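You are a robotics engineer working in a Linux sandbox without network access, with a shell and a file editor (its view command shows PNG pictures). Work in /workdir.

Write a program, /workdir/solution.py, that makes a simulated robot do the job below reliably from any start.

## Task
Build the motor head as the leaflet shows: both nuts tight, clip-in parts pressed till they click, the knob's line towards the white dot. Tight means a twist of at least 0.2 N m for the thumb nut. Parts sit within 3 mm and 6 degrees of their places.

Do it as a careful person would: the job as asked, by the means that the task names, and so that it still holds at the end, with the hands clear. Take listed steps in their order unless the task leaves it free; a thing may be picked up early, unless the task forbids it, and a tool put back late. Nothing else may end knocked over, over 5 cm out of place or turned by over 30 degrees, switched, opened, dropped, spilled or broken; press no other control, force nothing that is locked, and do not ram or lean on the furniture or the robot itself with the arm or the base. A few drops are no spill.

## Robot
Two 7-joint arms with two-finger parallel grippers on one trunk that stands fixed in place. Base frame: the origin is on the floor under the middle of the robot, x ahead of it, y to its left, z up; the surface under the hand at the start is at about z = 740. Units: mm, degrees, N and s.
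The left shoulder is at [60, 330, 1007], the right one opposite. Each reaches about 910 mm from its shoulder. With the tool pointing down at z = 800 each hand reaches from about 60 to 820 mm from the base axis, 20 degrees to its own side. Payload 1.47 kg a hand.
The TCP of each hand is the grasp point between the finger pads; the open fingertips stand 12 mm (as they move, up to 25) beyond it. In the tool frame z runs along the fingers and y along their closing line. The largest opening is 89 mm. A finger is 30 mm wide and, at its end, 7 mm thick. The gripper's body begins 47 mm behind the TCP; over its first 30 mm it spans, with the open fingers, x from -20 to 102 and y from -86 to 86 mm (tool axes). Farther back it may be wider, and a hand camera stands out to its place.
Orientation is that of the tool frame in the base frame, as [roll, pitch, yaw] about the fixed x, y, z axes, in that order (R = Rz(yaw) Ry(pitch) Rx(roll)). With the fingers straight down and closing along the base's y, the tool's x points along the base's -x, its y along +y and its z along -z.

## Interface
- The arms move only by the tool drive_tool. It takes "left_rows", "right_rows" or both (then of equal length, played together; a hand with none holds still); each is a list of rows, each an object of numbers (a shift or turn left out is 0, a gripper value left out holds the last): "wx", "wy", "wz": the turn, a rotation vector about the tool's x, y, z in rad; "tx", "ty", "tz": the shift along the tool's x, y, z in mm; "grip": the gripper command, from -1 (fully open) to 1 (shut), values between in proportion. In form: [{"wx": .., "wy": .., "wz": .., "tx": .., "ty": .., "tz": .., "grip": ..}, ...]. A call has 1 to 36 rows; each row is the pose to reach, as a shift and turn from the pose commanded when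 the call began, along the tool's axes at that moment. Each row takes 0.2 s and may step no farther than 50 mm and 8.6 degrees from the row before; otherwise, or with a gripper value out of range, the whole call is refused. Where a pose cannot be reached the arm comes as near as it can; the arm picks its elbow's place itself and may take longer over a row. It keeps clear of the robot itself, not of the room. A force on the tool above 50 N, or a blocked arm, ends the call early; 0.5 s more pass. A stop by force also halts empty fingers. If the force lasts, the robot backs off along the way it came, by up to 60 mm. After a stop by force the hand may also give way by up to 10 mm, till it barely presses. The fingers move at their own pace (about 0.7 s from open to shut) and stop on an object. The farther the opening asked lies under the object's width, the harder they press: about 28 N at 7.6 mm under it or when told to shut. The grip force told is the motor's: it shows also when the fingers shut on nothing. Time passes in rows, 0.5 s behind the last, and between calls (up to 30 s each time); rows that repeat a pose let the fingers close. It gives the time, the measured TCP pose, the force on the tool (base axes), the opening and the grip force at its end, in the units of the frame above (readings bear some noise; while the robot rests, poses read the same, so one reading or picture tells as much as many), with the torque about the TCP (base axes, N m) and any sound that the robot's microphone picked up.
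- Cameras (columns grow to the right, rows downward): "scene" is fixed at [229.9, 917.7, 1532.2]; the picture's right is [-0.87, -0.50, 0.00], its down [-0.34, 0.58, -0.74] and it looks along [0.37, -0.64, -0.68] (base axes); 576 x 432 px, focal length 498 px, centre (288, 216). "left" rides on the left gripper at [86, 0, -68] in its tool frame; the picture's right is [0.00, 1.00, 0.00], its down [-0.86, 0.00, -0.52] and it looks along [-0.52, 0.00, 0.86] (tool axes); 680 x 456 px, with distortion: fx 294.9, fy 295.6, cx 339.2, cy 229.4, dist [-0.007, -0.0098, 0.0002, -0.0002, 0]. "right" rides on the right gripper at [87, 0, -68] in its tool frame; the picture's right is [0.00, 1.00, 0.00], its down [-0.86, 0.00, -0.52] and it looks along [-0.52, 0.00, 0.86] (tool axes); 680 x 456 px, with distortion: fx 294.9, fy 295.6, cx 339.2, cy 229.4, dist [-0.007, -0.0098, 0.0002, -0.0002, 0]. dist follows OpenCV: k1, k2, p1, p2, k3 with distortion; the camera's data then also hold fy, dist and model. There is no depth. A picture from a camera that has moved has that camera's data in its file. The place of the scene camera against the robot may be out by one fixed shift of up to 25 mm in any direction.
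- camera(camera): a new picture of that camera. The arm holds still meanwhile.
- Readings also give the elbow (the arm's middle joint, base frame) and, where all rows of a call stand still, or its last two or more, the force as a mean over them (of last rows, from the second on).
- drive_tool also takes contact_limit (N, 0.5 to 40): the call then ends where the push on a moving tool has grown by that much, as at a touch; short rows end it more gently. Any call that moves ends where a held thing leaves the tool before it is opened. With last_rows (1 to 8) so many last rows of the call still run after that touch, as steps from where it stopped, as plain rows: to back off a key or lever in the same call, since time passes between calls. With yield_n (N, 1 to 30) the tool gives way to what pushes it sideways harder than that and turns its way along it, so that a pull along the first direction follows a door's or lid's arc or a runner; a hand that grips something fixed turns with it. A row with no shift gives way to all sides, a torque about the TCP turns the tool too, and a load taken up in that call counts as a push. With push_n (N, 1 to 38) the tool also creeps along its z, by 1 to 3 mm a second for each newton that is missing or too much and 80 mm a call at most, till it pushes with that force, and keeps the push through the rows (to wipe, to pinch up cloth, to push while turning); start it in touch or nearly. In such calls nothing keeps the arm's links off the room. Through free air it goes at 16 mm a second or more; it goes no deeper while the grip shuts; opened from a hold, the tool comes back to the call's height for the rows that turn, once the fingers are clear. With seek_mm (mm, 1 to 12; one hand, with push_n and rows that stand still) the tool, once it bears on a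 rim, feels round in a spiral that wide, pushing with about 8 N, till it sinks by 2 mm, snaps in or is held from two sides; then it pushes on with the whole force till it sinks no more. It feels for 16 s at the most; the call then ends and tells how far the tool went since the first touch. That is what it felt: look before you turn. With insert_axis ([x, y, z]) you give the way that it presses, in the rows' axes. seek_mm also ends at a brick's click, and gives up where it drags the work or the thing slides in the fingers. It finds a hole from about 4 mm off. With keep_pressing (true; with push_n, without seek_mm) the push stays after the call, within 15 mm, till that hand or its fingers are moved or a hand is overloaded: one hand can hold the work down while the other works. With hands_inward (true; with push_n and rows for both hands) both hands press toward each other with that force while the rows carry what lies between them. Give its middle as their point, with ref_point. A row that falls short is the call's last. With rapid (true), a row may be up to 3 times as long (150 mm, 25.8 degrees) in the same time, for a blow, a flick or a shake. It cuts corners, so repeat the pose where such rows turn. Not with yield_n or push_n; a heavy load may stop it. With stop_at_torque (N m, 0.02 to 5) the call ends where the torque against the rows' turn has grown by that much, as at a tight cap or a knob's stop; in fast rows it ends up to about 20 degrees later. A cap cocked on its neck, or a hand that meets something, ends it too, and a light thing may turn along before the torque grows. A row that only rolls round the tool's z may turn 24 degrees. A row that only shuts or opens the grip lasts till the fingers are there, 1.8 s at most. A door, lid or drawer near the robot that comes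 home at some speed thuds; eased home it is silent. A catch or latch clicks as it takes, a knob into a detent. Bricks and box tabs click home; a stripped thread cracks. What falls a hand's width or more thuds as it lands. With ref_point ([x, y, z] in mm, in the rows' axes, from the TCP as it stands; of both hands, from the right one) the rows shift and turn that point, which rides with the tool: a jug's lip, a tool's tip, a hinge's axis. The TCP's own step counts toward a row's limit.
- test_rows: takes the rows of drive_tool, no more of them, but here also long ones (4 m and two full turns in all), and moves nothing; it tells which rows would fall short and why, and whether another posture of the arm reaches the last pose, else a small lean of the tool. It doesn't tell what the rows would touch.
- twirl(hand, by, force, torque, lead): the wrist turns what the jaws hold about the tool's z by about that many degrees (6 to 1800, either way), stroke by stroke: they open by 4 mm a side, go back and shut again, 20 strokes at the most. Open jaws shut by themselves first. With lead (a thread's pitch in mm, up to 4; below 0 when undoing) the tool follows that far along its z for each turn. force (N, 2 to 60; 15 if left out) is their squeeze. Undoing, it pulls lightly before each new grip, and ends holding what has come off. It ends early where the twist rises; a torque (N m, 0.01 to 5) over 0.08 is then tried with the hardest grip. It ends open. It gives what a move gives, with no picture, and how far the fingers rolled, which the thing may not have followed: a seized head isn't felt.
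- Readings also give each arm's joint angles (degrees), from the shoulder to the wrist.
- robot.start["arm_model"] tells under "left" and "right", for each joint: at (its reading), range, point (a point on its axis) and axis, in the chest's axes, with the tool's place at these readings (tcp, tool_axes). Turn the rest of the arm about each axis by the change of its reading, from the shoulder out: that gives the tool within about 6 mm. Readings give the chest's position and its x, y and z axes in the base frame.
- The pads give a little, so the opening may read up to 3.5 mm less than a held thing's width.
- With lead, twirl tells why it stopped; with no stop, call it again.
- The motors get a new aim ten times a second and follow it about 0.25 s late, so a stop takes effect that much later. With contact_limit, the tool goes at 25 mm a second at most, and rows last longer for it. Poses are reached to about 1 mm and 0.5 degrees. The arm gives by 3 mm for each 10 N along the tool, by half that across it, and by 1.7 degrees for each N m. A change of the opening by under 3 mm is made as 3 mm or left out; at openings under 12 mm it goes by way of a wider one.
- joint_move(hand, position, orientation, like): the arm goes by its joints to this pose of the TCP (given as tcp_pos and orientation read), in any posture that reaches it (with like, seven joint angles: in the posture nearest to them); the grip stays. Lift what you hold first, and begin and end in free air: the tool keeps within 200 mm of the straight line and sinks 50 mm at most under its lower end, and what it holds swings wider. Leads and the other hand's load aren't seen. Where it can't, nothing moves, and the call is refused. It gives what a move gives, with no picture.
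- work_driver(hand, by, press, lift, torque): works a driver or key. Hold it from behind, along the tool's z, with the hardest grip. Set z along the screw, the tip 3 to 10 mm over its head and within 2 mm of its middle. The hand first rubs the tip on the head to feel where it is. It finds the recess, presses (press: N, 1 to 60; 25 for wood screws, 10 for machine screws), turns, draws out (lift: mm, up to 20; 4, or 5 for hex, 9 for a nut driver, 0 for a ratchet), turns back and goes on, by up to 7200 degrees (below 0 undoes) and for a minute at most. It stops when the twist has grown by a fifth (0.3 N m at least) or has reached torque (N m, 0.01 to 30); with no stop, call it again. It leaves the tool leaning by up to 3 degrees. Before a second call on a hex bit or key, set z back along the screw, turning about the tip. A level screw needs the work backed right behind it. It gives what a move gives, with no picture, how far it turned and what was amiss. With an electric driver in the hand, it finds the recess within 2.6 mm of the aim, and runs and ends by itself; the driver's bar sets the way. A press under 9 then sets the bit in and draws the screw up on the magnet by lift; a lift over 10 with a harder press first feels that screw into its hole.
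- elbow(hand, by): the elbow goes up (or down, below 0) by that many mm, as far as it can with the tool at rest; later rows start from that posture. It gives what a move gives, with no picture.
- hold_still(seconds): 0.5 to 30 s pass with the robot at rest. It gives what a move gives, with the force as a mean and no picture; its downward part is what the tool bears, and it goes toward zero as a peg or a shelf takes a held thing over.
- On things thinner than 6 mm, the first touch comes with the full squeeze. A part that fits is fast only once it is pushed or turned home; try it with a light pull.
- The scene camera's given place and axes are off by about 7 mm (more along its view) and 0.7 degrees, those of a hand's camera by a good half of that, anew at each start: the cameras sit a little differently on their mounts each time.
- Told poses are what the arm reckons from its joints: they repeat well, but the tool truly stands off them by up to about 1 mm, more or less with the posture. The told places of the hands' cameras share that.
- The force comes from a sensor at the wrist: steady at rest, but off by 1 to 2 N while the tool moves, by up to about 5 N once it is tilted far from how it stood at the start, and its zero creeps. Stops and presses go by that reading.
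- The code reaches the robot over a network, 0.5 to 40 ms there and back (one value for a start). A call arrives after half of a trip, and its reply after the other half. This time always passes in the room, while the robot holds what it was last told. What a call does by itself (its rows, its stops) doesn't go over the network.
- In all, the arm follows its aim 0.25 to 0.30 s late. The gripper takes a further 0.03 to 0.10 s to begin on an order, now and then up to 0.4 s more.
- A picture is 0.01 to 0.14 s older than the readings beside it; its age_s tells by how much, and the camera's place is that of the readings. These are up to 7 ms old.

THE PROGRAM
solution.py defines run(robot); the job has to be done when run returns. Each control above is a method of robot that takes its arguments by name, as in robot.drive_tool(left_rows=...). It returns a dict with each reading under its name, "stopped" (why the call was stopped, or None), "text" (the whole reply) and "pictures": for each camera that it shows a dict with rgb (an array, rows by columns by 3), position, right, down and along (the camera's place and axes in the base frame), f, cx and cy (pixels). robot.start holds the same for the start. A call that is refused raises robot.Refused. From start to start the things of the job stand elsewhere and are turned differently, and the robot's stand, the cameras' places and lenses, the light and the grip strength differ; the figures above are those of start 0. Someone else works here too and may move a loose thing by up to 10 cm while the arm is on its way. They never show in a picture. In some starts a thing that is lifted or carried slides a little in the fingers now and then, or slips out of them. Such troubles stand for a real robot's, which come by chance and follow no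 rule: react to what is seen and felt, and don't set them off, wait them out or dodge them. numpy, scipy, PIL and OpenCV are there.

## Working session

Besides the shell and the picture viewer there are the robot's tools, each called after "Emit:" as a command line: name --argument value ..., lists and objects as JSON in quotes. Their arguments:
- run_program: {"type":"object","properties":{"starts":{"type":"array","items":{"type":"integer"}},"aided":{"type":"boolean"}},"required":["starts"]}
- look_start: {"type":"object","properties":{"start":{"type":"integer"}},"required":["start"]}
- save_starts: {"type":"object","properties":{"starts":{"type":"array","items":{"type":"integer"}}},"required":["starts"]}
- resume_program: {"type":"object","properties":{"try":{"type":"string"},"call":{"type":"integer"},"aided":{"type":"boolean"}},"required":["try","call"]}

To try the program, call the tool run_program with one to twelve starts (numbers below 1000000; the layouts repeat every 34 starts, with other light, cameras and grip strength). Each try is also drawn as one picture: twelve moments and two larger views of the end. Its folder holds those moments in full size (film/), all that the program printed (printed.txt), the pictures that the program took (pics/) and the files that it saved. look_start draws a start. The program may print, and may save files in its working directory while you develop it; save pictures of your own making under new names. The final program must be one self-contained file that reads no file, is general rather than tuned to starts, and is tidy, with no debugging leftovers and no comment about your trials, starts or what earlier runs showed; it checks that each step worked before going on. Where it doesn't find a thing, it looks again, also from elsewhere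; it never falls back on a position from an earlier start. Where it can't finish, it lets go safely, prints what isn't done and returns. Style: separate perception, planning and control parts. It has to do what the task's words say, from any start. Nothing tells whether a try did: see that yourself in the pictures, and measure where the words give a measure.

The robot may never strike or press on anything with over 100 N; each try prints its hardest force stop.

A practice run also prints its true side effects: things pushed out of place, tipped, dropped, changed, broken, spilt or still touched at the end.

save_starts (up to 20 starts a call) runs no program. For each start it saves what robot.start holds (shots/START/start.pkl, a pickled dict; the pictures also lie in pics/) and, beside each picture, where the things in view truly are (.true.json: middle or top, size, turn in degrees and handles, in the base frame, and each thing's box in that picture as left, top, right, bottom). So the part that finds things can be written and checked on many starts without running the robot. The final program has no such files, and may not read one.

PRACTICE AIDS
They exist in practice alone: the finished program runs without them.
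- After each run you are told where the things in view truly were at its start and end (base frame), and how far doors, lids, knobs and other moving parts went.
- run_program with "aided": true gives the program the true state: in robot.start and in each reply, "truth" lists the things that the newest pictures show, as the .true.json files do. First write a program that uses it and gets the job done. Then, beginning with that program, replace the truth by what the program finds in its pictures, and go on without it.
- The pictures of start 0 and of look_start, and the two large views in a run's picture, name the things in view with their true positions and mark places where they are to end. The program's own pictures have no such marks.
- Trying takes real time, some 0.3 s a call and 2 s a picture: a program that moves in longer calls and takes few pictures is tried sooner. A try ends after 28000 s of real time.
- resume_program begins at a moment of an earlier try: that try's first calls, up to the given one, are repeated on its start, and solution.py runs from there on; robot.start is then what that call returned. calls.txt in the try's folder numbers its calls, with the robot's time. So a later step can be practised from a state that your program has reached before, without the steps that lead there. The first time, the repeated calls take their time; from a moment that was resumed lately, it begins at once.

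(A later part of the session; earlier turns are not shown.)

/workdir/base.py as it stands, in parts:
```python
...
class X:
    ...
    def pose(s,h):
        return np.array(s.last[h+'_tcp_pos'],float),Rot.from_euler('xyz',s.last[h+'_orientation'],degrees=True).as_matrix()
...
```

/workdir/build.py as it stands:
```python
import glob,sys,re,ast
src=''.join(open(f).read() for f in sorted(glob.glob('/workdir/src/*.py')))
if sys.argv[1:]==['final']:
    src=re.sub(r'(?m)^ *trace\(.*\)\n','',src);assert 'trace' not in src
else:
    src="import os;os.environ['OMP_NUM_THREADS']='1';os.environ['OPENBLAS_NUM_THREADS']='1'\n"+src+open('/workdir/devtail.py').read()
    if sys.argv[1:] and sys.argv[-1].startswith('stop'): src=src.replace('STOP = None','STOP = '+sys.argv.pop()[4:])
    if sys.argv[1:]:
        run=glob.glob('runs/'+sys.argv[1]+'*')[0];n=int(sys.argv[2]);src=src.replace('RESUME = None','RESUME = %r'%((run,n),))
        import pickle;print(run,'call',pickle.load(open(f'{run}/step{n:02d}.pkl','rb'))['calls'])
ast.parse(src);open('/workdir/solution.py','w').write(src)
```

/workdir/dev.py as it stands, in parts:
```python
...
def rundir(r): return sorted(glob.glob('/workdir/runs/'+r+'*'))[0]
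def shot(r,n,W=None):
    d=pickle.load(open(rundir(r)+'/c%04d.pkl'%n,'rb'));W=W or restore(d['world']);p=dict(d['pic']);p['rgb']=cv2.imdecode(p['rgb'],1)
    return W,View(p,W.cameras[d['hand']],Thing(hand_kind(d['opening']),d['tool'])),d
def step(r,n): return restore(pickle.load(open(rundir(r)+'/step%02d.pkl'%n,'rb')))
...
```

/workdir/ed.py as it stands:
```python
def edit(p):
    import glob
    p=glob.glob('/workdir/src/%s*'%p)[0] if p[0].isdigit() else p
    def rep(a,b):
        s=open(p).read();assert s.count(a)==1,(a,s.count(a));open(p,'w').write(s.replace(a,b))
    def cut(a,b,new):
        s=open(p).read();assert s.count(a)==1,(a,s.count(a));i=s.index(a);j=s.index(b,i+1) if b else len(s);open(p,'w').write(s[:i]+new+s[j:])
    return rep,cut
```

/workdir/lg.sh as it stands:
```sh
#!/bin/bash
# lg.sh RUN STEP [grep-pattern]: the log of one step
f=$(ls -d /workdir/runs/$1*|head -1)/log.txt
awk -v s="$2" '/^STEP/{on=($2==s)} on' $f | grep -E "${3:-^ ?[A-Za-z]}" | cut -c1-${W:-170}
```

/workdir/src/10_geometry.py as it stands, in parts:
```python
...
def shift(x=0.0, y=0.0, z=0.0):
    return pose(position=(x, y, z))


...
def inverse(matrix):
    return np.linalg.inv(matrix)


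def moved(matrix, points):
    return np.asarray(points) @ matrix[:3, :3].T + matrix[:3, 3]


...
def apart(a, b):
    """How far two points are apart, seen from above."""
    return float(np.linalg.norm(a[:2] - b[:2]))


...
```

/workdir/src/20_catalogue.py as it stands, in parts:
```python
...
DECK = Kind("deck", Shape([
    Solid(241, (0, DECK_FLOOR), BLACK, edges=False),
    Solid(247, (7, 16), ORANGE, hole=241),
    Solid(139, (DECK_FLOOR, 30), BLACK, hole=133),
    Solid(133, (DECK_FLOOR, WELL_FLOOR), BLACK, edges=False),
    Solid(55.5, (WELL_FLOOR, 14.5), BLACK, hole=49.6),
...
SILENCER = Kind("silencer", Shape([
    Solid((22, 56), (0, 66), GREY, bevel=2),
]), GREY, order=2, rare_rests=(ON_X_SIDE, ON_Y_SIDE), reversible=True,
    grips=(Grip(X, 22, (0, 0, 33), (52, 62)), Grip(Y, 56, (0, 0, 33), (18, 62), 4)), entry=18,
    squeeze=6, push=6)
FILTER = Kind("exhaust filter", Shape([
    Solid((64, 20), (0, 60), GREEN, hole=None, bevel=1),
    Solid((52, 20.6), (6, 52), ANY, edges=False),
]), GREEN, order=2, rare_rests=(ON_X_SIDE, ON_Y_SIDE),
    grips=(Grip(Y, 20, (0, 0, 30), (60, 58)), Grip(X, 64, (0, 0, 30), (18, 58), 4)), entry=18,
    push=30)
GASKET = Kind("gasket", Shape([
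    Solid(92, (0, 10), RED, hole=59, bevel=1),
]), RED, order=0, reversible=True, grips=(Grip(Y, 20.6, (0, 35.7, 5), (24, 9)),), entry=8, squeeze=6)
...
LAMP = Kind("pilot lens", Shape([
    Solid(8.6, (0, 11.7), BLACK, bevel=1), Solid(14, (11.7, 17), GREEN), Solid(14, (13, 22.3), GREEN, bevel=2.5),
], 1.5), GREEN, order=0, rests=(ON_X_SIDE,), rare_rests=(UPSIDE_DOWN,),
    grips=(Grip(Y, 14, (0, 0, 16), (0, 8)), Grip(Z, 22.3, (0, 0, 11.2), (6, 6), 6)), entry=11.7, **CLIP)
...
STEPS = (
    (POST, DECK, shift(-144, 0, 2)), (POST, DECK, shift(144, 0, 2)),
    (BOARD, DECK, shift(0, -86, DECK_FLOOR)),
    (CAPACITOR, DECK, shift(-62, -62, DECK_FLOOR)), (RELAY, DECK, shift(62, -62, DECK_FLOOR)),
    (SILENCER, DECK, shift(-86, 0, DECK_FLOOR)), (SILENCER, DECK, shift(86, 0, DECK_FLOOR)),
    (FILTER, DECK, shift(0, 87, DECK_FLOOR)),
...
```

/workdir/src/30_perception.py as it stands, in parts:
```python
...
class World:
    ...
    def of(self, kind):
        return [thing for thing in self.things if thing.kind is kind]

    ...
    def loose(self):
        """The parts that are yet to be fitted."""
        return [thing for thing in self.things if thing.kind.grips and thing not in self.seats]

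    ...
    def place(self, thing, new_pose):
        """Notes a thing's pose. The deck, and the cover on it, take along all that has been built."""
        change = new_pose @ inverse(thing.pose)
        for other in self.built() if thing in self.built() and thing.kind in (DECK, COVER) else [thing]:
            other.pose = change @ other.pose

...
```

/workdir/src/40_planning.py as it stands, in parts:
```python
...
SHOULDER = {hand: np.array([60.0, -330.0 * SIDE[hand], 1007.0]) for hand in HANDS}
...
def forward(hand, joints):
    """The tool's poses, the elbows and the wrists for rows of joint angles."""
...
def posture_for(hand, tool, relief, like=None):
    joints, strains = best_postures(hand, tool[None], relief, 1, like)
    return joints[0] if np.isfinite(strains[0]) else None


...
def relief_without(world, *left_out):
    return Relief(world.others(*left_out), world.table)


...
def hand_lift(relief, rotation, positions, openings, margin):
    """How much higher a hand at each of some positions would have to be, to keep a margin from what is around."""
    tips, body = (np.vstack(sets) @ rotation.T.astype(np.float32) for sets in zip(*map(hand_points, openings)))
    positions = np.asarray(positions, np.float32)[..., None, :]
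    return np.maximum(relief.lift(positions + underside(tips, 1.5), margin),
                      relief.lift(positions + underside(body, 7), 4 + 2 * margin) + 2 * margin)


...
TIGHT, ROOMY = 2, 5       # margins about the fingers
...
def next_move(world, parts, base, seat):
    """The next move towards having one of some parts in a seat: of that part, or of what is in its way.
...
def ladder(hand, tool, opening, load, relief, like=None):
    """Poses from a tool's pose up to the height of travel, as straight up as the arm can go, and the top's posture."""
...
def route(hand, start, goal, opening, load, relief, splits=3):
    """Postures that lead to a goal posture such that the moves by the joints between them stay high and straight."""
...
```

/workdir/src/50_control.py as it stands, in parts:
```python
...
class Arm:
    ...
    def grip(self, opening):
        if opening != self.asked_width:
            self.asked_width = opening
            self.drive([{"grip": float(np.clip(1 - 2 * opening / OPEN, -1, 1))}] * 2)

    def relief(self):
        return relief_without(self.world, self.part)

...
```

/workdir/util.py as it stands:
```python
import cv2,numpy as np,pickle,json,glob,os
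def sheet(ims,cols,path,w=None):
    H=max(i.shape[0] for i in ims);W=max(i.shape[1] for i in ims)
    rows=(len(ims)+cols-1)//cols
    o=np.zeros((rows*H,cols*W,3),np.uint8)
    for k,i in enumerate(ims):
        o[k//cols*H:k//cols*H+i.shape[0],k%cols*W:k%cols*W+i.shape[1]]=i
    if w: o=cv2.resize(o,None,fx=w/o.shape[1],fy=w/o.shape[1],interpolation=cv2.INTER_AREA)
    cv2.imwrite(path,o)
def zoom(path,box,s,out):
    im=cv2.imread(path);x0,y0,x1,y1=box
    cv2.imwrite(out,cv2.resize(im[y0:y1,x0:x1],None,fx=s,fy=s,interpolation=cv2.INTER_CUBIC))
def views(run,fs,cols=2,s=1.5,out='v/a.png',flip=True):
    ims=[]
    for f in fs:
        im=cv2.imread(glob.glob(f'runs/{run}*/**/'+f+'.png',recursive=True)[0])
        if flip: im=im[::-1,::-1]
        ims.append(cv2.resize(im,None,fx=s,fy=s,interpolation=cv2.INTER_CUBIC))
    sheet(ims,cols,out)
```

View /workdir/v/a.png

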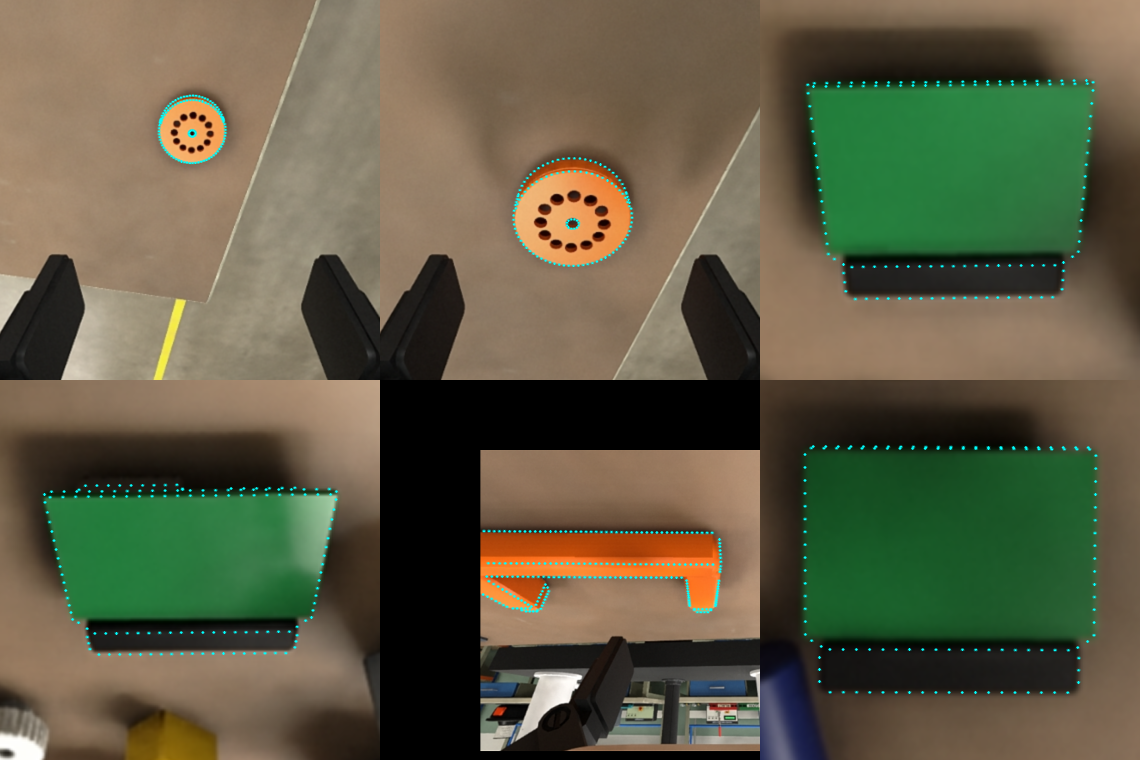

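```bash
cd /workdir && cat > /tmp/e.py <<'E'
from ed import edit
rep,cut=edit('30')
rep("if best.support + 0.05 * np.clip(best.quality, 0, 4) < 0.62:","if best.support + 0.05 * np.clip(best.quality, 0, 4) < (0.5 if apart(best.thing.centre, thing.centre) < 1.5 else 0.62):")
rep,cut=edit('60')
rep('''        gap = max(hand_lift(arm.relief(), tool[:3, :3], tool[:3, 3], self.transfer.grip.openings, TIGHT) + 1.2, 0)
        if gap > kind.entry - 3:
            raise''','''        gap = release_gap(arm.relief(), tool, self.transfer.grip, kind)
        if gap is None:
            raise''')
rep,cut=edit('40')
rep('''def next_offset(''','''def release_gap(relief, tool, grip, kind):
    """How far above its seat a part has to be let go for want of room for the hand; None if it wouldn't have entered."""
    gaps = (hand_lift(relief, tool[:3, :3], tool[:3, 3], grip.openings, margin) + 0.6 * margin for margin in (TIGHT, 1, 0))
    return next((max(gap, 0) for gap in gaps if gap <= kind.entry - 3), None)


def next_offset(''')
E
./py /tmp/e.py; ./py build.py; ./py - <<'E'
from dev import *
import re
for r,call,k in [('026_start34',399,FILTER),('026_start34',481,GASKET),('026_start51',596,GASKET)]:
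    L=open(rundir(r)+'/log.txt').read().split('call %d\n'%call)[0];n=int(re.findall(r'#(\d+) camera',L)[-1])
    W,v,d=shot(r,n);p=W.things[d['held']];seat=W.of(DECK)[0].pose@[s for kk,_,s in STEPS if kk is k][0]
    tool=shift(z=seat[2,3]-p.pose[2,3])@d['tool'];g=min(k.grips,key=lambda g:abs(g.width-d['opening']));rel=relief_without(W,p)
    print([round(float(hand_lift(rel,tool[:3,:3],tool[:3,3],g.openings,m)),1) for m in (2,1,0)],release_gap(rel,tool,g,k))
E
```

```text
[16.5, -26.5, -28.5] 0
[6.9, -1.1, -1.1] 0
[7.8, -0.4, -0.4] 0.24819338
```

Emit:
run_program --starts '[37,44,45,55,62,66]' --aided true

```text
start 37: the program ran to its end; ended at 3213 s after 1440 calls; force stops 1, the hardest at 68 N; side effects: none; picture: runs/030_start37/film.png
truly, at the start (base frame, mm): head deck middle [645.0, 216.0, 818.0], turned 91.0 degrees; motor gasket middle [732.0, -265.0, 745.0], turned -180.0 degrees; built motor middle [697.0, -102.0, 796.0], turned -83.0 degrees; motor mount middle [595.0, -243.0, 747.0], turned 145.0 degrees; exhaust filter middle [603.0, -366.0, 770.0], turned -120.0 degrees; head cover middle [706.0, 575.0, 814.0], turned 97.0 degrees; air filter pad middle [425.0, 421.0, 747.0], turned 79.0 degrees; silencer block middle [448.0, -265.0, 773.0], turned 96.0 degrees; silencer block middle [482.0, -167.0, 773.0], turned 124.0 degrees; cord post middle [394.0, 232.0, 749.0], turned 65.0 degrees; cord post middle [480.0, 385.0, 749.0], turned 87.0 degrees; speed board middle [537.0, -58.0, 748.0], turned 41.0 degrees; round capacitor middle [472.0, 30.0, 751.0], turned -47.0 degrees; square relay middle [481.0, 250.0, 751.0], turned -100.0 degrees; thumb nut middle [526.0, 517.0, 749.0], turned -30.0 degrees; thumb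 nut middle [549.0, -174.0, 749.0], turned -5.0 degrees
truly, at the end (base frame, mm): head deck middle [644.0, 216.0, 818.0], turned 91.0 degrees; built motor middle [644.0, 216.0, 814.0], turned -89.0 degrees; head cover middle [645.0, 216.0, 822.0], turned 91.0 degrees; air filter pad middle [425.0, 421.0, 747.0], turned 79.0 degrees; cord post middle [647.0, 72.0, 765.0], turned -134.0 degrees; thumb nut middle [582.0, 276.0, 889.0], turned 101.0 degrees; thumb nut middle [585.0, 154.0, 889.0], turned -42.0 degrees; red rocker middle [480.0, 101.0, 753.0], turned -68.0 degrees; pilot lens middle [496.0, -5.0, 747.0], turned -180.0 degrees; speed knob middle [469.0, 674.0, 749.0], turned -75.0 degrees; air grille middle [413.0, 531.0, 747.0], turned 1.0 degrees; clip-in handle middle [392.0, -42.0, 772.0], turned -105.0 degrees
Setback: the motor mount isn't seated.
Setback: the motor mount didn't go into its place.
Setback: the left arm was stopped: stopped (left hand): the force on the tool passed its limit at 68 N (the readings are from after the stop); the commanded pose is now the measured one.
Setback: the right arm fell short.
Setback: the right arm fell short.
Setback: the right arm fell short.
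Setback: the right arm fell short.
Setback: the right arm fell short.
Setback: the right arm fell short.
Setback: the right arm fell short.
Setback: the right arm fell short.
Setback: the right arm fell short.
Setback: the right arm fell short.
Setback: the right arm fell short.
left 6

start 44: the program ran to its end; ended at 2406 s after 1108 calls; force stops 0; side effects: none; picture: runs/030_start44/film.png
truly, at the start (base frame, mm): head deck middle [613.0, 307.0, 818.0], turned -88.0 degrees; motor gasket middle [862.0, -46.0, 745.0], turned 21.0 degrees; built motor middle [700.0, 25.0, 796.0], turned -82.0 degrees; motor mount middle [633.0, -109.0, 747.0], turned 82.0 degrees; exhaust filter middle [527.0, -76.0, 770.0], turned 172.0 degrees; head cover middle [664.0, 678.0, 814.0], turned 5.0 degrees; air filter pad middle [427.0, 540.0, 747.0], turned -32.0 degrees; silencer block middle [548.0, -197.0, 773.0], turned 11.0 degrees; silencer block middle [703.0, -185.0, 773.0], turned -122.0 degrees; cord post middle [394.0, 258.0, 749.0], turned 75.0 degrees; cord post middle [394.0, 355.0, 749.0], turned 98.0 degrees; speed board middle [555.0, 1.0, 748.0], turned -45.0 degrees; round capacitor middle [464.0, -194.0, 751.0], turned -73.0 degrees; square relay middle [394.0, -9.0, 751.0], turned -83.0 degrees; thumb nut middle [428.0, 448.0, 749.0], turned 70.0 degrees; thumb nut middle [436.0, 118.0, 749.0], turned -106.0 degrees
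truly, at the end (base frame, mm): head deck middle [616.0, 253.0, 818.0], turned -86.0 degrees; head cover middle [615.0, 253.0, 822.0], turned -86.0 degrees; cord post middle [627.0, 109.0, 765.0], turned -116.0 degrees; thumb nut middle [672.0, 318.0, 889.0], turned 95.0 degrees; thumb nut middle [681.0, 197.0, 889.0], turned -163.0 degrees; red rocker middle [553.0, 291.0, 878.0], turned 94.0 degrees; pilot lens middle [537.0, 248.0, 880.0], turned -131.0 degrees; speed knob middle [561.0, 205.0, 889.0], turned -85.0 degrees; air grille middle [615.0, 253.0, 894.0], turned 69.0 degrees; clip-in handle middle [615.0, 253.0, 904.0], turned 94.0 degrees
Setback: the relay is upside down.
Setback: the cover isn't where it was.
Setback: the cover isn't where it was.
Setback: the cover isn't where it was.
left 0

start 45: the program ran to its end; ended at 2733 s after 1544 calls; force stops 1, the hardest at 50 N; side effects: none; picture: runs/030_start45/film.png
truly, at the start (base frame, mm): head deck middle [606.0, 130.0, 818.0], turned -90.0 degrees; motor gasket middle [698.0, -269.0, 745.0], turned -96.0 degrees; built motor middle [700.0, -125.0, 796.0], turned -82.0 degrees; motor mount middle [689.0, -398.0, 747.0], turned 127.0 degrees; exhaust filter middle [817.0, -233.0, 770.0], turned 52.0 degrees; head cover middle [681.0, 542.0, 814.0], turned -11.0 degrees; air filter pad middle [423.0, 282.0, 747.0], turned 58.0 degrees; silencer block middle [563.0, -241.0, 773.0], turned -157.0 degrees; silencer block middle [597.0, -371.0, 773.0], turned -94.0 degrees; cord post middle [509.0, 361.0, 749.0], turned 157.0 degrees; cord post middle [735.0, 351.0, 749.0], turned 20.0 degrees; speed board middle [579.0, -119.0, 748.0], turned -159.0 degrees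; round capacitor middle [394.0, -165.0, 751.0], turned 26.0 degrees; square relay middle [520.0, -132.0, 755.0], turned -90.0 degrees; thumb nut middle [410.0, 446.0, 749.0], turned 32.0 degrees; thumb nut middle [470.0, -92.0, 749.0], turned 143.0 degrees
truly, at the end (base frame, mm): head deck middle [606.0, 130.0, 818.0], turned -90.0 degrees; built motor middle [606.0, 130.0, 814.0], turned -90.0 degrees; head cover middle [640.0, 494.0, 814.0], turned -1.0 degrees; air filter pad middle [423.0, 282.0, 747.0], turned 58.0 degrees; silencer block middle [605.0, 216.0, 781.0], turned 90.0 degrees; silencer block middle [606.0, 44.0, 781.0], turned 90.0 degrees; cord post middle [606.0, 274.0, 765.0], turned 120.0 degrees; cord post middle [606.0, -14.0, 765.0], turned -150.0 degrees; speed board middle [520.0, 130.0, 776.0], turned -90.0 degrees; round capacitor middle [544.0, 192.0, 771.0], turned 106.0 degrees; square relay middle [544.0, 68.0, 763.0], turned 0.0 degrees; thumb nut middle [410.0, 446.0, 749.0], turned 32.0 degrees; thumb nut middle [470.0, -92.0, 749.0], turned 143.0 degrees; red rocker middle [430.0, 53.0, 760.0], turned -90.0 degrees; pilot lens middle [396.0, -64.0, 747.0], turned -44.0 degrees; speed knob middle [403.0, 356.0, 749.0], turned -64.0 degrees
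Setback: the motor mount isn't where it was.
Setback: the cover didn't go into its place.
Setback: the cover didn't go into its place.
Setback: the cover didn't go into its place.
Setback: the cover didn't go into its place.
Setback: the cover didn't go into its place.
Setback: the cover didn't go into its place.
Setback: the cover didn't go into its place.
Setback: the cover didn't go into its place.
Setback: the cover didn't go into its place.
Setback: the cover didn't go into its place.
Setback: the cover didn't go into its place.
Setback: the cover didn't go into its place.
left 9

start 55: the program ran to its end; ended at 2586 s after 1220 calls; force stops 0; side effects: none; picture: runs/030_start55/film.png
truly, at the start (base frame, mm): head deck middle [676.0, 143.0, 818.0], turned -90.0 degrees; motor gasket middle [783.0, -375.0, 745.0], turned -95.0 degrees; built motor middle [729.0, -133.0, 796.0], turned -85.0 degrees; motor mount middle [558.0, -300.0, 747.0], turned -145.0 degrees; exhaust filter middle [693.0, -248.0, 770.0], turned 21.0 degrees; head cover middle [669.0, 534.0, 814.0], turned -2.0 degrees; air filter pad middle [509.0, 267.0, 747.0], turned -84.0 degrees; silencer block middle [554.0, -191.0, 773.0], turned 60.0 degrees; silencer block middle [539.0, -373.0, 773.0], turned -119.0 degrees; cord post middle [698.0, 354.0, 749.0], turned -159.0 degrees; cord post middle [557.0, -59.0, 749.0], turned 32.0 degrees; speed board middle [634.0, -109.0, 768.0], turned -88.0 degrees; round capacitor middle [658.0, -331.0, 751.0], turned -174.0 degrees; square relay middle [889.0, -171.0, 751.0], turned 59.0 degrees; thumb nut middle [573.0, 372.0, 749.0], turned 3.0 degrees; thumb nut middle [478.0, -51.0, 749.0], turned -10.0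 degrees
truly, at the end (base frame, mm): head deck middle [635.0, 153.0, 818.0], turned -89.0 degrees; head cover middle [635.0, 153.0, 822.0], turned -89.0 degrees; cord post middle [636.0, 9.0, 765.0], turned 120.0 degrees; thumb nut middle [695.0, 215.0, 889.0], turned -133.0 degrees; thumb nut middle [696.0, 93.0, 889.0], turned -145.0 degrees; red rocker middle [575.0, 195.0, 878.0], turned 90.0 degrees; pilot lens middle [557.0, 152.0, 880.0], turned 150.0 degrees; speed knob middle [578.0, 109.0, 889.0], turned -90.0 degrees; air grille middle [635.0, 153.0, 894.0], turned -5.0 degrees; clip-in handle middle [635.0, 153.0, 904.0], turned 91.0 degrees
Setback: the speed board didn't go into its place.
Setback: the capacitor isn't seated.
Setback: the capacitor is upside down.
Setback: the motor mount has slid in the fingers.
left 0

start 62: the program ran to its end; ended at 1194 s after 631 calls; force stops 0; side effects: none; picture: runs/030_start62/film.png
truly, at the start (base frame, mm): head deck middle [698.0, 251.0, 818.0], turned -89.0 degrees; motor gasket middle [859.0, -182.0, 745.0], turned 37.0 degrees; built motor middle [737.0, -24.0, 796.0], turned 2.0 degrees; motor mount middle [480.0, -208.0, 747.0], turned -147.0 degrees; exhaust filter middle [580.0, -83.0, 770.0], turned 82.0 degrees; head cover middle [721.0, 663.0, 814.0], turned -87.0 degrees; air filter pad middle [581.0, 494.0, 747.0], turned 32.0 degrees; silencer block middle [738.0, -232.0, 773.0], turned 78.0 degrees; silencer block middle [632.0, -281.0, 773.0], turned 84.0 degrees; cord post middle [480.0, 314.0, 772.0], turned -90.0 degrees; cord post middle [480.0, 257.0, 772.0], turned -90.0 degrees; speed board middle [623.0, 22.0, 768.0], turned -97.0 degrees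; round capacitor middle [435.0, 29.0, 751.0], turned 163.0 degrees; square relay middle [570.0, 20.0, 751.0], turned -177.0 degrees; thumb nut middle [439.0, 162.0, 749.0], turned 175.0 degrees; thumb nut middle [440.0, -28.0, 749.0], turned -120.0 degrees
truly, at the end (base frame, mm): head deck middle [659.0, 255.0, 818.0], turned -89.0 degrees; motor gasket middle [859.0, -182.0, 745.0], turned 37.0 degrees; built motor middle [737.0, -24.0, 796.0], turned 2.0 degrees; motor mount middle [480.0, -208.0, 747.0], turned -147.0 degrees; exhaust filter middle [580.0, -83.0, 770.0], turned 82.0 degrees; head cover middle [721.0, 663.0, 814.0], turned -87.0 degrees; air filter pad middle [581.0, 494.0, 747.0], turned 32.0 degrees; silencer block middle [738.0, -232.0, 773.0], turned 78.0 degrees; silencer block middle [632.0, -281.0, 773.0], turned 84.0 degrees; cord post middle [655.0, 399.0, 765.0], turned -14.0 degrees; cord post middle [663.0, 111.0, 765.0], turned 165.0 degrees; speed board middle [573.0, 253.0, 776.0], turned -88.0 degrees; round capacitor middle [595.0, 316.0, 771.0], turned 61.0 degrees; square relay middle [599.0, 192.0, 763.0], turned -88.0 degrees; thumb nut middle [439.0, 162.0, 749.0], turned 175.0 degrees; thumb nut middle [440.0, -28.0, 749.0], turned -120.0 degrees
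Setback: the capacitor is upside down.
Setback: the left arm fell short.
Setback: the left arm fell short.
Setback: the left arm fell short.
Setback: the left arm fell short.
Setback: the left arm fell short.
Setback: the left arm fell short.
Setback: the left arm fell short.
Setback: the left arm fell short.
Setback: the left arm fell short.
Setback: the left arm fell short.
Setback: the left arm fell short.
Setback: the left arm fell short.
left 15

start 66: the program ran to its end; ended at 506 s after 232 calls; force stops 0; side effects: none; picture: runs/030_start66/film.png
truly, at the start (base frame, mm): head deck middle [672.0, 136.0, 818.0], turned -80.0 degrees; motor gasket middle [904.0, -298.0, 745.0], turned 58.0 degrees; built motor middle [701.0, -135.0, 796.0], turned 87.0 degrees; motor mount middle [696.0, -348.0, 747.0], turned -67.0 degrees; exhaust filter middle [491.0, -293.0, 770.0], turned -175.0 degrees; head cover middle [680.0, 497.0, 814.0], turned -88.0 degrees; air filter pad middle [521.0, 471.0, 747.0], turned -169.0 degrees; silencer block middle [651.0, -249.0, 773.0], turned -36.0 degrees; silencer block middle [540.0, -220.0, 773.0], turned -98.0 degrees; cord post middle [493.0, 558.0, 749.0], turned -21.0 degrees; cord post middle [463.0, 364.0, 749.0], turned 146.0 degrees; speed board middle [531.0, -117.0, 748.0], turned 75.0 degrees; round capacitor middle [442.0, 73.0, 751.0], turned 100.0 degrees; square relay middle [601.0, -155.0, 751.0], turned -171.0 degrees; thumb nut middle [460.0, 440.0, 749.0], turned 87.0 degrees; thumb nut middle [457.0, 6.0, 749.0], turned -54.0 degrees
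truly, at the end (base frame, mm): head deck middle [637.0, 145.0, 818.0], turned -82.0 degrees; motor gasket middle [904.0, -298.0, 745.0], turned 58.0 degrees; built motor middle [701.0, -135.0, 796.0], turned 87.0 degrees; motor mount middle [696.0, -348.0, 747.0], turned -67.0 degrees; exhaust filter middle [491.0, -293.0, 770.0], turned -175.0 degrees; head cover middle [680.0, 497.0, 814.0], turned -88.0 degrees; air filter pad middle [521.0, 471.0, 747.0], turned -169.0 degrees; silencer block middle [651.0, -249.0, 773.0], turned -36.0 degrees; silencer block middle [540.0, -220.0, 773.0], turned -98.0 degrees; cord post middle [657.0, 2.0, 765.0], turned -141.0 degrees; cord post middle [617.0, 287.0, 765.0], turned -129.0 degrees; speed board middle [531.0, -117.0, 748.0], turned 75.0 degrees; round capacitor middle [442.0, 73.0, 751.0], turned 100.0 degrees; square relay middle [601.0, -155.0, 751.0], turned -171.0 degrees; thumb nut middle [460.0, 440.0, 749.0], turned 87.0 degrees; red rocker middle [444.0, 168.0, 754.0], turned 14.0 degrees
Setback: no way was found to move the speed board.
Setback: no way was found to move the speed board.
Setback: no way was found to move the speed board.
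Setback: no way was found to move the speed board.
Setback: no way was found to move the speed board.
Setback: no way was found to move the speed board.
Setback: no way was found to move the speed board.
Setback: no way was found to move the speed board.
Setback: no way was found to move the speed board.
Setback: no way was found to move the speed board.
Setback: no way was found to move the speed board.
Setback: no way was found to move the speed board.
left 18
```

```bash
cd /workdir; ./py sm.py 030_start37 | cut -c1-330; grep -B14 "passed its limit at 68" runs/030_start37/log.txt | head -18 | cut -c1-180
```

```text
== 030_start37
0 post Tr0>0 Tl20>60* 1.3 low1.1 f1.8 (snap) f0.7 TRUE [-144. -0.5 2.5] yaw 135.0 tilt 0.0 
1 post Tl50>30* 2.0 low2.0 f1.6 (snap) f0.5 TRUE [144. 0.5 2.5] yaw -135.0 tilt 0.0 
2 board Tl0>0 Tl60>30* 1.9 low1.8 f1.8 (snap) f0.4 TRUE [ 0.5 -86. 8. ] yaw 0.0 tilt 0.0 
3 capacitor Tl0>0 Tr60>30* 11.2 sh6.2 low5.2 f5.8 (snap) f0.6 TRUE [-62.1 -61.9 8. ] yaw 150.0 tilt 1.0 
4 relay Tl30>60 Tl15>15* 8.0 sh4.5 low4.5 f4.9 (snap) f0.5 TRUE [ 61.9 -61.1 8. ] yaw 90.0 tilt 0.0 
5 silencer Tl0>0* -0.3 low-0.3 f-0.0 TRUE [-86. -0.5 8. ] yaw -180.0 tilt 0.0 
6 silencer Tl15>15* 0.1 low0.1 f-0.2 TRUE [85. 0.5 8. ] yaw -180.0 tilt 0.0 
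7 filter Tr15>15* 18.1 18.2 14.4 low2.9 f3.1 f0.3 TRUE [-0.5 86. 8. ] yaw 0.0 tilt 0.0 
8 gasket Tr0>0 Tl0>0* -0.4 low-0.4 lies1.1/0.0 TRUE [-1. 1. 12.] yaw -57.0 tilt 0.0 
9 motor Tl30>30* 4.1 low0.3 f0.9 TRUE [ 0. 1. 17.8] yaw -180.0 tilt 0.0 
10 mount Tl30>30* 11.4 12.3 11.4 11.4 11.2 10.2 10.8 10.2 9.2 8.5 9.1 8.7 8.3 low7.1 f12.5 <motor mount isn't seated> Tl3>3 Tl0>0* 10.2 10.8 10.5 9.9 10.2 11.2 11.7 10.6 10.2 11.6 10.7 8.9 9.0 9.3 8.9 8.9 9.9 9.0 9.3 10.0 10.1 9.6 <mount didn't go into its place> Tl0>0* -0.1 low-0.1 f0.8 lies0.3/0.0 TRUE [ 0. 1. 116.5] yaw 153.0
11 cover Tl15>15* -0.5 low-0.5 lies0.6/0.1 TRUE [-0. -1. 8.8] yaw 0.0 tilt 0.0 
12 nut Tl0>0* 14.6 16.0 14.6 14.4 16.1 5.8 low5.8 f0.2 TRUE [-60.9 61.1 140. ] yaw -133.0 tilt 0.0 
13 nut Tl0>0* 6.2 low6.2 f0.5 TRUE [ 61.1 60.9 140. ] yaw 10.0 tilt 0.0 
14 lens Tl0>90* <pose is now the measured one> Tr0>90* <right arm fell short> Tr0>90* <right arm fell short> Tr0>90* <right arm fell short> Tr0>90* <right arm fell short> Tr0>90* <right arm fell short> Tr0>90* <right arm fell short> Tr0>90* <right arm fell short> Tr0>90* <right arm fell short> Tr0>90* <right arm fell short> Tr0>
  #853 1999s l drive 2r grip=0.46  p[391.3 331.2 806.6] F[ 2.2 -0.5 -1.3] w23.7  
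  #854 2000s l drive 2r tx=-0.40 ty=0.50 wz=0.01  p[391.9 331.6 806.6] F[ 1.8 -0.6 -1.5] w23.7  
  #855 2003s l drive 9r tz=36.00 contact_limit=5 p[391.4 331.6 771.1] F[ 1.9 -0.5 -1.5] w23.7  
  #856 2004s l drive 5r tz=4.00 contact_limit=5 p[391.1 331.5 766.6] F[ 2.2 -0.3 -1.6] w23.7  
  #857 2006s l drive 2r grip=1.00  p[391.8 332.1 766.6] F[ 1.8 -0.4 -1.6] w14.4  
  #858 2007s l drive 5r tz=-20.00  p[391.7 332.2 786.3] F[ 1.9 -0.3 -1.8] w14.4  
  #859 2010s l drive 9r tx=-0.49 ty=0.08 tz=-163.18  p[392.1 332.2 950. ] F[ 2.  -0.2 -1.6] w14.4  
  #860 2013s l joint dq0 p[411.3 206.5 975.9] F[ 1.9 -0.4 -2.1] w14.4  
  #861 2014s l joint dq1 p[407.3 140.8 988.9] F[ 1.9 -0.1 -2. ] w14.4  
  #862 2016s l joint dq1 p[400.3 114.1 995.5] F[ 1.6 -0.2 -1.8] w14.4  
  #863 2017s l joint dq1 p[385.   45.5 898.4] F[ 1.6 -0.3 -1.6] w14.4  
 REFUSED joint_move it found no way there; nothing moved
  #864 2018s l drive 3r tx=-16.57 ty=-21.92 tz=40.54 wx=0.03 wy=0.04 wz=-0.04  p[381.2  46.3 849.6] F[ 1.8 -0.5 -1.7] w14.4  
  #865 2019s l drive 3r tx=-1.07 ty=-34.71 tz=24.57 wx=0.07 wy=0.11 wz=-0.01  p[384.4  63.4 823.9] F[-4.3 -1.4 15.3] w14.4  
  #866 2020s l joint dq25 p[381.8  88.6 801.3] F[-1.2  1.4 -7.2] w14.4 STOP stopped (left hand): the force on the tool passed its limit at 68 N (the readings are from after the sto
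SETBACK the left arm was stopped: stopped (left hand): the force on the tool passed its limit at 68 N (the readings are from after the stop); the commanded pose is now the measured
```

```bash
cd /workdir && grep -B16 -m1 "fell short" runs/030_start37/log.txt | cut -c1-300;  grep -B8 -m1 "SETBACK.*fell short" runs/030_start62/log.txt | cut -c1-330; W=130 ./lg.sh 030_start62 5 TRANSFER | head -2
```

```text
 REFUSED joint_move it found no way there; nothing moved
  #907 2121s r drive 3r tx=4.00 ty=-11.01 tz=-17.57 wx=0.06 wy=0.11 wz=0.13  p[428.7 134.4 979.8] F[-0.3 -0.5  0.3] w14.4  
  #908 2122s r drive 4r tx=5.87 ty=-16.07 tz=-26.44 wx=0.11 wy=0.14 wz=0.18  p[428.7 134.3 979.7] F[-0.3 -0.6  0.4] w14.4  
  #909 camera
 hand pilot lens q2.9 s0.53 d[-0.06  0.14 -0.07] r[-0.    1.53 -0.01]; q2.9 s0.52 d[-0.05  0.2  -0.06] r[-0.    1.94 -0.03]; i174_hand
 hold pilot lens change 0.08 s0.53 q2.9 dw0.0
 HELD pilot lens true-model in tool [ 1.   0.4 -0.6] tilt 13/13 yaw 157.0/-22.0
  #911 2123s r drive 36r tx=-151.81 ty=-45.59 tz=-5.64 wx=0.11 wy=0.14 wz=0.18 contact_limit=6 p[427.7 135.2 979.7] F[-0.3 -0.5  0.4] w14.4  
  #912 2124s r drive 3r tx=-9.29 contact_limit=6 p[427.  134.5 977.2] F[-0.2 -0.6  0.3] w14.4  
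  #913 camera
 hand pilot lens q2.8 s0.48 d[0.15 0.14 0.17] r[-0.    1.66 -0.01]; q2.7 s0.48 d[0.2  0.11 0.23] r[-0.    4.26 -0.01]; i175_hand
 hold pilot lens change 0.17 s0.48 q2.8 dw0.0
 HELD pilot lens true-model in tool [1.6 0.4 0. ] tilt 13/13 yaw 157.0/-22.0
  #915 2125s r drive 10r tx=-163.01 ty=-48.14 tz=-2.48 wx=0.11 wy=0.14 wz=0.18  p[427.1 134.5 977.3] F[-0.3 -0.7  0.4] w14.4  
  #916 2126s r drive 10r tx=-163.12 ty=-48.13 tz=-2.56 wx=0.11 wy=0.14 wz=0.18  p[427.1 134.5 977.3] F[-0.3 -0.7  0.4] w14.4  
  #917 2126s r drive 10r tx=-163.12 ty=-48.13 tz=-2.56 wx=0.11 wy=0.14 wz=0.18  p[427.1 134.5 977.3] F[-0.3 -0.7  0.4] w14.4  
SETBACK the right arm fell short call 917
 track silencer q3.7 s0.80 d[-1.23  0.06  0.  ] r[0.   0.   0.51] i082_silencer
  #352 729s l drive 21r tx=-42.72 ty=14.21 tz=78.56 wx=0.01 wz=-0.01 contact_limit=6 p[ 719.3 -221.2  873.6] F[ 0.1  0.5 -0.1] w88.8  
  #353 camera
 track silencer q4.3 s0.71 d[0.18 0.32 0.  ] r[ 0.    0.   -0.18] i083_silencer
  #354 730s l drive 2r grip=0.28  p[ 719.4 -220.8  873.9] F[0.3 0.7 0.2] w31.6  
  #355 731s l drive 3r tx=-4.81 ty=6.13 tz=21.91 wx=0.00 wz=-0.00  p[ 719.3 -220.8  872.9] F[-0.1  0.6 -0.2] w31.6  
  #356 732s l drive 3r tx=-4.36 ty=6.60 tz=21.43  p[ 720.2 -220.   871.5] F[ 0.1  1.  -0.1] w31.6  
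  #357 733s l drive 3r tx=-3.88 ty=7.56 tz=19.93  p[ 720.1 -220.1  870.6] F[0.1 0.6 0.1] w31.6  
SETBACK the left arm fell short call 357
TRANSFER silencer [ 738.37 -231.7   773.  ] lean 0 left tilt 45>45 w22 to deck
TRANSFER silencer [ 738.09 -231.84  773.  ] lean 0 left tilt 45>45 w22 to deck
```

```bash
cd /workdir && sed -n '861,867p;905,908p' runs/030_start37/calls.txt | cut -c1-330; sed -n '349,353p' runs/030_start62/calls.txt | cut -c1-330; sed -n '/#900 /,/#907 /p' runs/030_start37/log.txt | cut -c1-150;  sed -n '/#346 /,/#351 /p' runs/030_start62/log.txt | cut -c1-150; ls runs/030_start62/film | head -20; ls runs/030_start62/pics | tail -3
```

```text
861 2014.5 s joint_move
862 2015.7 s joint_move
863 2017.0 s joint_move
864 2018.2 s drive_tool
865 2019.3 s drive_tool
866 2020.4 s joint_move
867 2020.4 s camera
905 2118.9 s joint_move
906 2120.0 s joint_move
907 2121.0 s drive_tool
908 2121.7 s drive_tool
349 721.7 s drive_tool
350 724.6 s joint_move
351 724.7 s camera
352 728.8 s drive_tool
353 728.8 s camera
  #900 2110s r drive 5r tz=4.00 contact_limit=5 p[498.3  13.6 766.5] F[-0.2 -0.5  0.5] w23.7  
  #901 2111s r drive 2r grip=1.00  p[498.2  13.6 766.5] F[-0.3 -0.5  0.5] w14.4  
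  #902 2112s r drive 5r tz=-20.00  p[498.1  13.6 785.8] F[-0.1 -0.5  0.4] w14.4  
  #903 2115s r drive 9r tx=-0.19 ty=-0.20 tz=-163.07  p[498.5  14.3 949.2] F[-0.2 -0.4  0.5] w14.4  
  #904 2117s r joint dq0 p[460.2  58.3 976.1] F[-0.1 -0.4  0.7] w14.4  
 REFUSED joint_move it found no way there; nothing moved
  #905 2119s r joint dq3 p[449.6  93.2 972.5] F[-0.4 -0.5  0.3] w14.4  
 REFUSED joint_move it found no way there; nothing moved
  #906 2120s r joint dq1 p[435.5 122.4 977.5] F[-0.5 -0.7  0.2] w14.4  
 REFUSED joint_move it found no way there; nothing moved
  #907 2121s r drive 3r tx=4.00 ty=-11.01 tz=-17.57 wx=0.06 wy=0.11 wz=0.13  p[428.7 134.4 979.8] F[-0.3 -0.5  0.3] w14.4  
  #346 717s l drive 5r tz=-20.00  p[597.2 189.8 821.7] F[-0.1  0.3 -0.4] w0.0  
  #347 719s l drive 7r tx=0.28 ty=0.51 tz=-123.23  p[597.  189.9 945.3] F[-0.1  0.2  0. ] w0.0  
 TRUE relay [599. 192. 763.] in deck [ 61.9 -61.1   8. ] yaw 1.0 tilt 1.0 model off [-0.3 -1.6 -0. ]
STEP 5 silencer call 348 sim 719 cpu 132
TRANSFER silencer [ 738.37 -231.7   773.  ] lean 0 left tilt 45>45 w22 to deck
  #349 722s l drive 2r grip=-1.00  p[597.1 190.  944.9] F[-0.1  0.3  0.1] w88.8  
  #350 725s l joint dq3 p[ 707.4 -211.5  940.5] F[ 0.3  0.8 -0.1] w88.8  
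  #351 camera
00_0s.png
01_83s.png
02_152s.png
03_223s.png
04_307s.png
05_398s.png
06_601s.png
07_692s.png
08_775s.png
09_938s.png
10_1105s.png
11_1194s.png
664_scene.png
668_scene.json
668_scene.png
```

```bash
cd /workdir && cat > /tmp/h1.py <<'E'
from dev import *
for r,n,k in [('030_start62',5,SILENCER),('030_start37',14,LAMP)]:
    W=step(r,n);kind,bk,seat=STEPS[n];base=W.of(bk)[0]
    t=next_move(W,[p for p in W.loose() if p.kind is k],base,seat);rel=relief_without(W,t.part)
    put=t.place@inverse(t.part.pose)@t.take;print(r,t.hand,t.part.centre)
    load=moved(inverse(t.take)@t.part.pose,k.shape.hull);tops=[]
    for tool in (t.take,put):
        rungs,j=ladder(t.hand,tool,14,load,rel);tops.append(j)
        for g in (rungs[0],rungs[-1]):
            q=posture_for(t.hand,g,rel,j);_,e,w=forward(t.hand,q);print('  tcp',g[:3,3].round(),'z',g[:3,2],'q',q.round(),'e',e.round(),'w',w.round(),'reach %.0f'%np.linalg.norm(w-SHOULDER[t.hand]))
    if k is LAMP:
        for q in route(t.hand,*tops,14,load,rel): print('  via',q.round(),forward(t.hand,q)[0][:3,3].round())
import pickle
s=pickle.load(open('shots/0/start.pkl','rb'));print([(j['range']) for j in s['arm_model']['left']['joints']] if 'joints' in s['arm_model']['left'] else s['arm_model']['left'])
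E
./py /tmp/h1.py; ls runs/030_start62/pics | grep scene.png | awk -F_ '$1>=355 && $1<400' | head -3;  ls runs/030_start37/pics | grep scene.png | awk -F_ '$1>=860 && $1<1000' | tr '\n' ' '
```

```text
030_start62 left [ 738.37 -231.7   773.  ]
385_scene.png
395_scene.png
874_scene.png 877_scene.png 894_scene.png 915_scene.png 961_scene.png 965_scene.png 969_scene.png Traceback (most recent call last):
  File "/tmp/h1.py", line 10, in <module>
    q=posture_for(t.hand,g,rel,j);_,e,w=forward(t.hand,q);print('  tcp',g[:3,3].round(),'z',g[:3,2],'q',q.round(),'e',e.round(),'w',w.round(),'reach %.0f'%np.linalg.norm(w-SHOULDER[t.hand]))
                                        ~~~~~~~^^^^^^^^^^
  File "/workdir/src/40_planning.py", line 37, in forward
    q = np.moveaxis(np.radians(joints * joint_signs(hand)), -1, 0)
                               ~~~~~~~^~~~~~~~~~~~~~~~~~~
TypeError: unsupported operand type(s) for *: 'NoneType' and 'int'
```

```bash
cd /workdir && sed -i 's/q=posture_for(t.hand,g,rel,j);/q=posture_for(t.hand,g,rel,j);q=np.zeros(7) if q is None else q;/' /tmp/h1.py && ./py /tmp/h1.py; ./py -c "
import cv2,numpy as np
cv2.imwrite('v/a.png',np.hstack([cv2.imread('runs/030_start37/pics/%s_scene.png'%n) for n in (915,961)]))"
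```

```text
030_start62 left [ 738.37 -231.7   773.  ]
  tcp [ 731. -230.  815.] z [ 0.69 -0.15 -0.71] q [0. 0. 0. 0. 0. 0. 0.] e [ 112.  330. 1300.] w [  35.  330. 1642.] reach 636
  tcp [ 708. -211.  996.] z [ 0.69 -0.15 -0.71] q [ 48.  62. -11.  36. -19.  45.  43.] e [ 257.  126. 1099.] w [ 510. -115. 1131.] reach 645
  tcp [649. 340. 823.] z [ 0.71  0.02 -0.71] q [  3.  27.  -4. 135.  -2. -27.   4.] e [ 240.  325. 1244.] w [421. 339. 944.] reach 366
  tcp [649. 340. 996.] z [ 0.71  0.02 -0.71] q [  5.   2.  -7. 132.  -3.   1.   3.] e [ 121.  330. 1298.] w [ 421.  338. 1117.] reach 377
030_start37 left [400.11 341.77 747.  ]
  tcp [391. 331. 766.] z [-0.  0. -1.] q [ -90.   -7.   93.  157.   17.   24. -143.] e [ 112.  293. 1298.] w [ 317.  315. 1013.] reach 257
  tcp [391. 331. 949.] z [-0.  0. -1.] q [ -35.  -31.   31.  144.   17.   64. -146.] e [ -16.  243. 1281.] w [ 318.  311. 1196.] reach 320
  tcp [410. 155. 775.] z [ 1.  0. -0.] q [ 125.   64.  -46.  152.  -99.   49. -154.] e [ -69.   80. 1103.] w [164. 121. 844.] reach 285
  tcp [410. 155. 986.] z [ 1.  0. -0.] q [124.  41. -58. 169.  64. -63.  25.] e [ -23.  127. 1209.] w [164. 187. 917.] reach 198
  via [ 30. -33. -12. 151.  -5.  44. -29.] [412. 207. 976.]
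  via [ 29. -33.  -1. 153.  -2.  34.  15.] [408. 142. 989.]
  via [ 33. -34.  -0. 154.  -4.  30.  40.] [400. 115. 995.]
  via [124.  41. -58. 169.  64. -63.  25.] [410. 155. 986.]
{'at': [39.35, -15.59, -14.45, 121.55, -4.0, 73.63, -153.43], 'range': [[-175.0, 175.0], [-116.0, 118.0], [-175.0, 175.0], [-3.0, 181.0], [-175.0, 175.0], [-95.0, 178.0], [-175.0, 175.0]], 'point': [[60.0, 330.0, 0.0], [60.0, 330.0, 0.0], [-0.9, 379.9, 282.2], [45.3, 359.0, 295.9], [361.2, 207.2, 273.4], [361.2, 207.2, 273.4], [429.1, 173.3, 176.4]], 'axis': [[0.0, 0.0, -1.0], [0.6341, 0.7733, 0.0], [0.2078, -0.1704, -0.9632], [0.4282, 0.9012, -0.067], [-0.8582, 0.4288, 0.2822], [0.4469, 0.8946, -0.0001], [0.0004, -0.0001, 1.0]], 'slides': [False, False, False, False, False, False, False], 'tcp': [429.0, 173.3, 26.6], 'tool_axes': [[-1.0, -0.0004, 0.0004], [-0.0004, 1.0, 0.0001], [-0.0004, 0.0001, -1.0]]}
```

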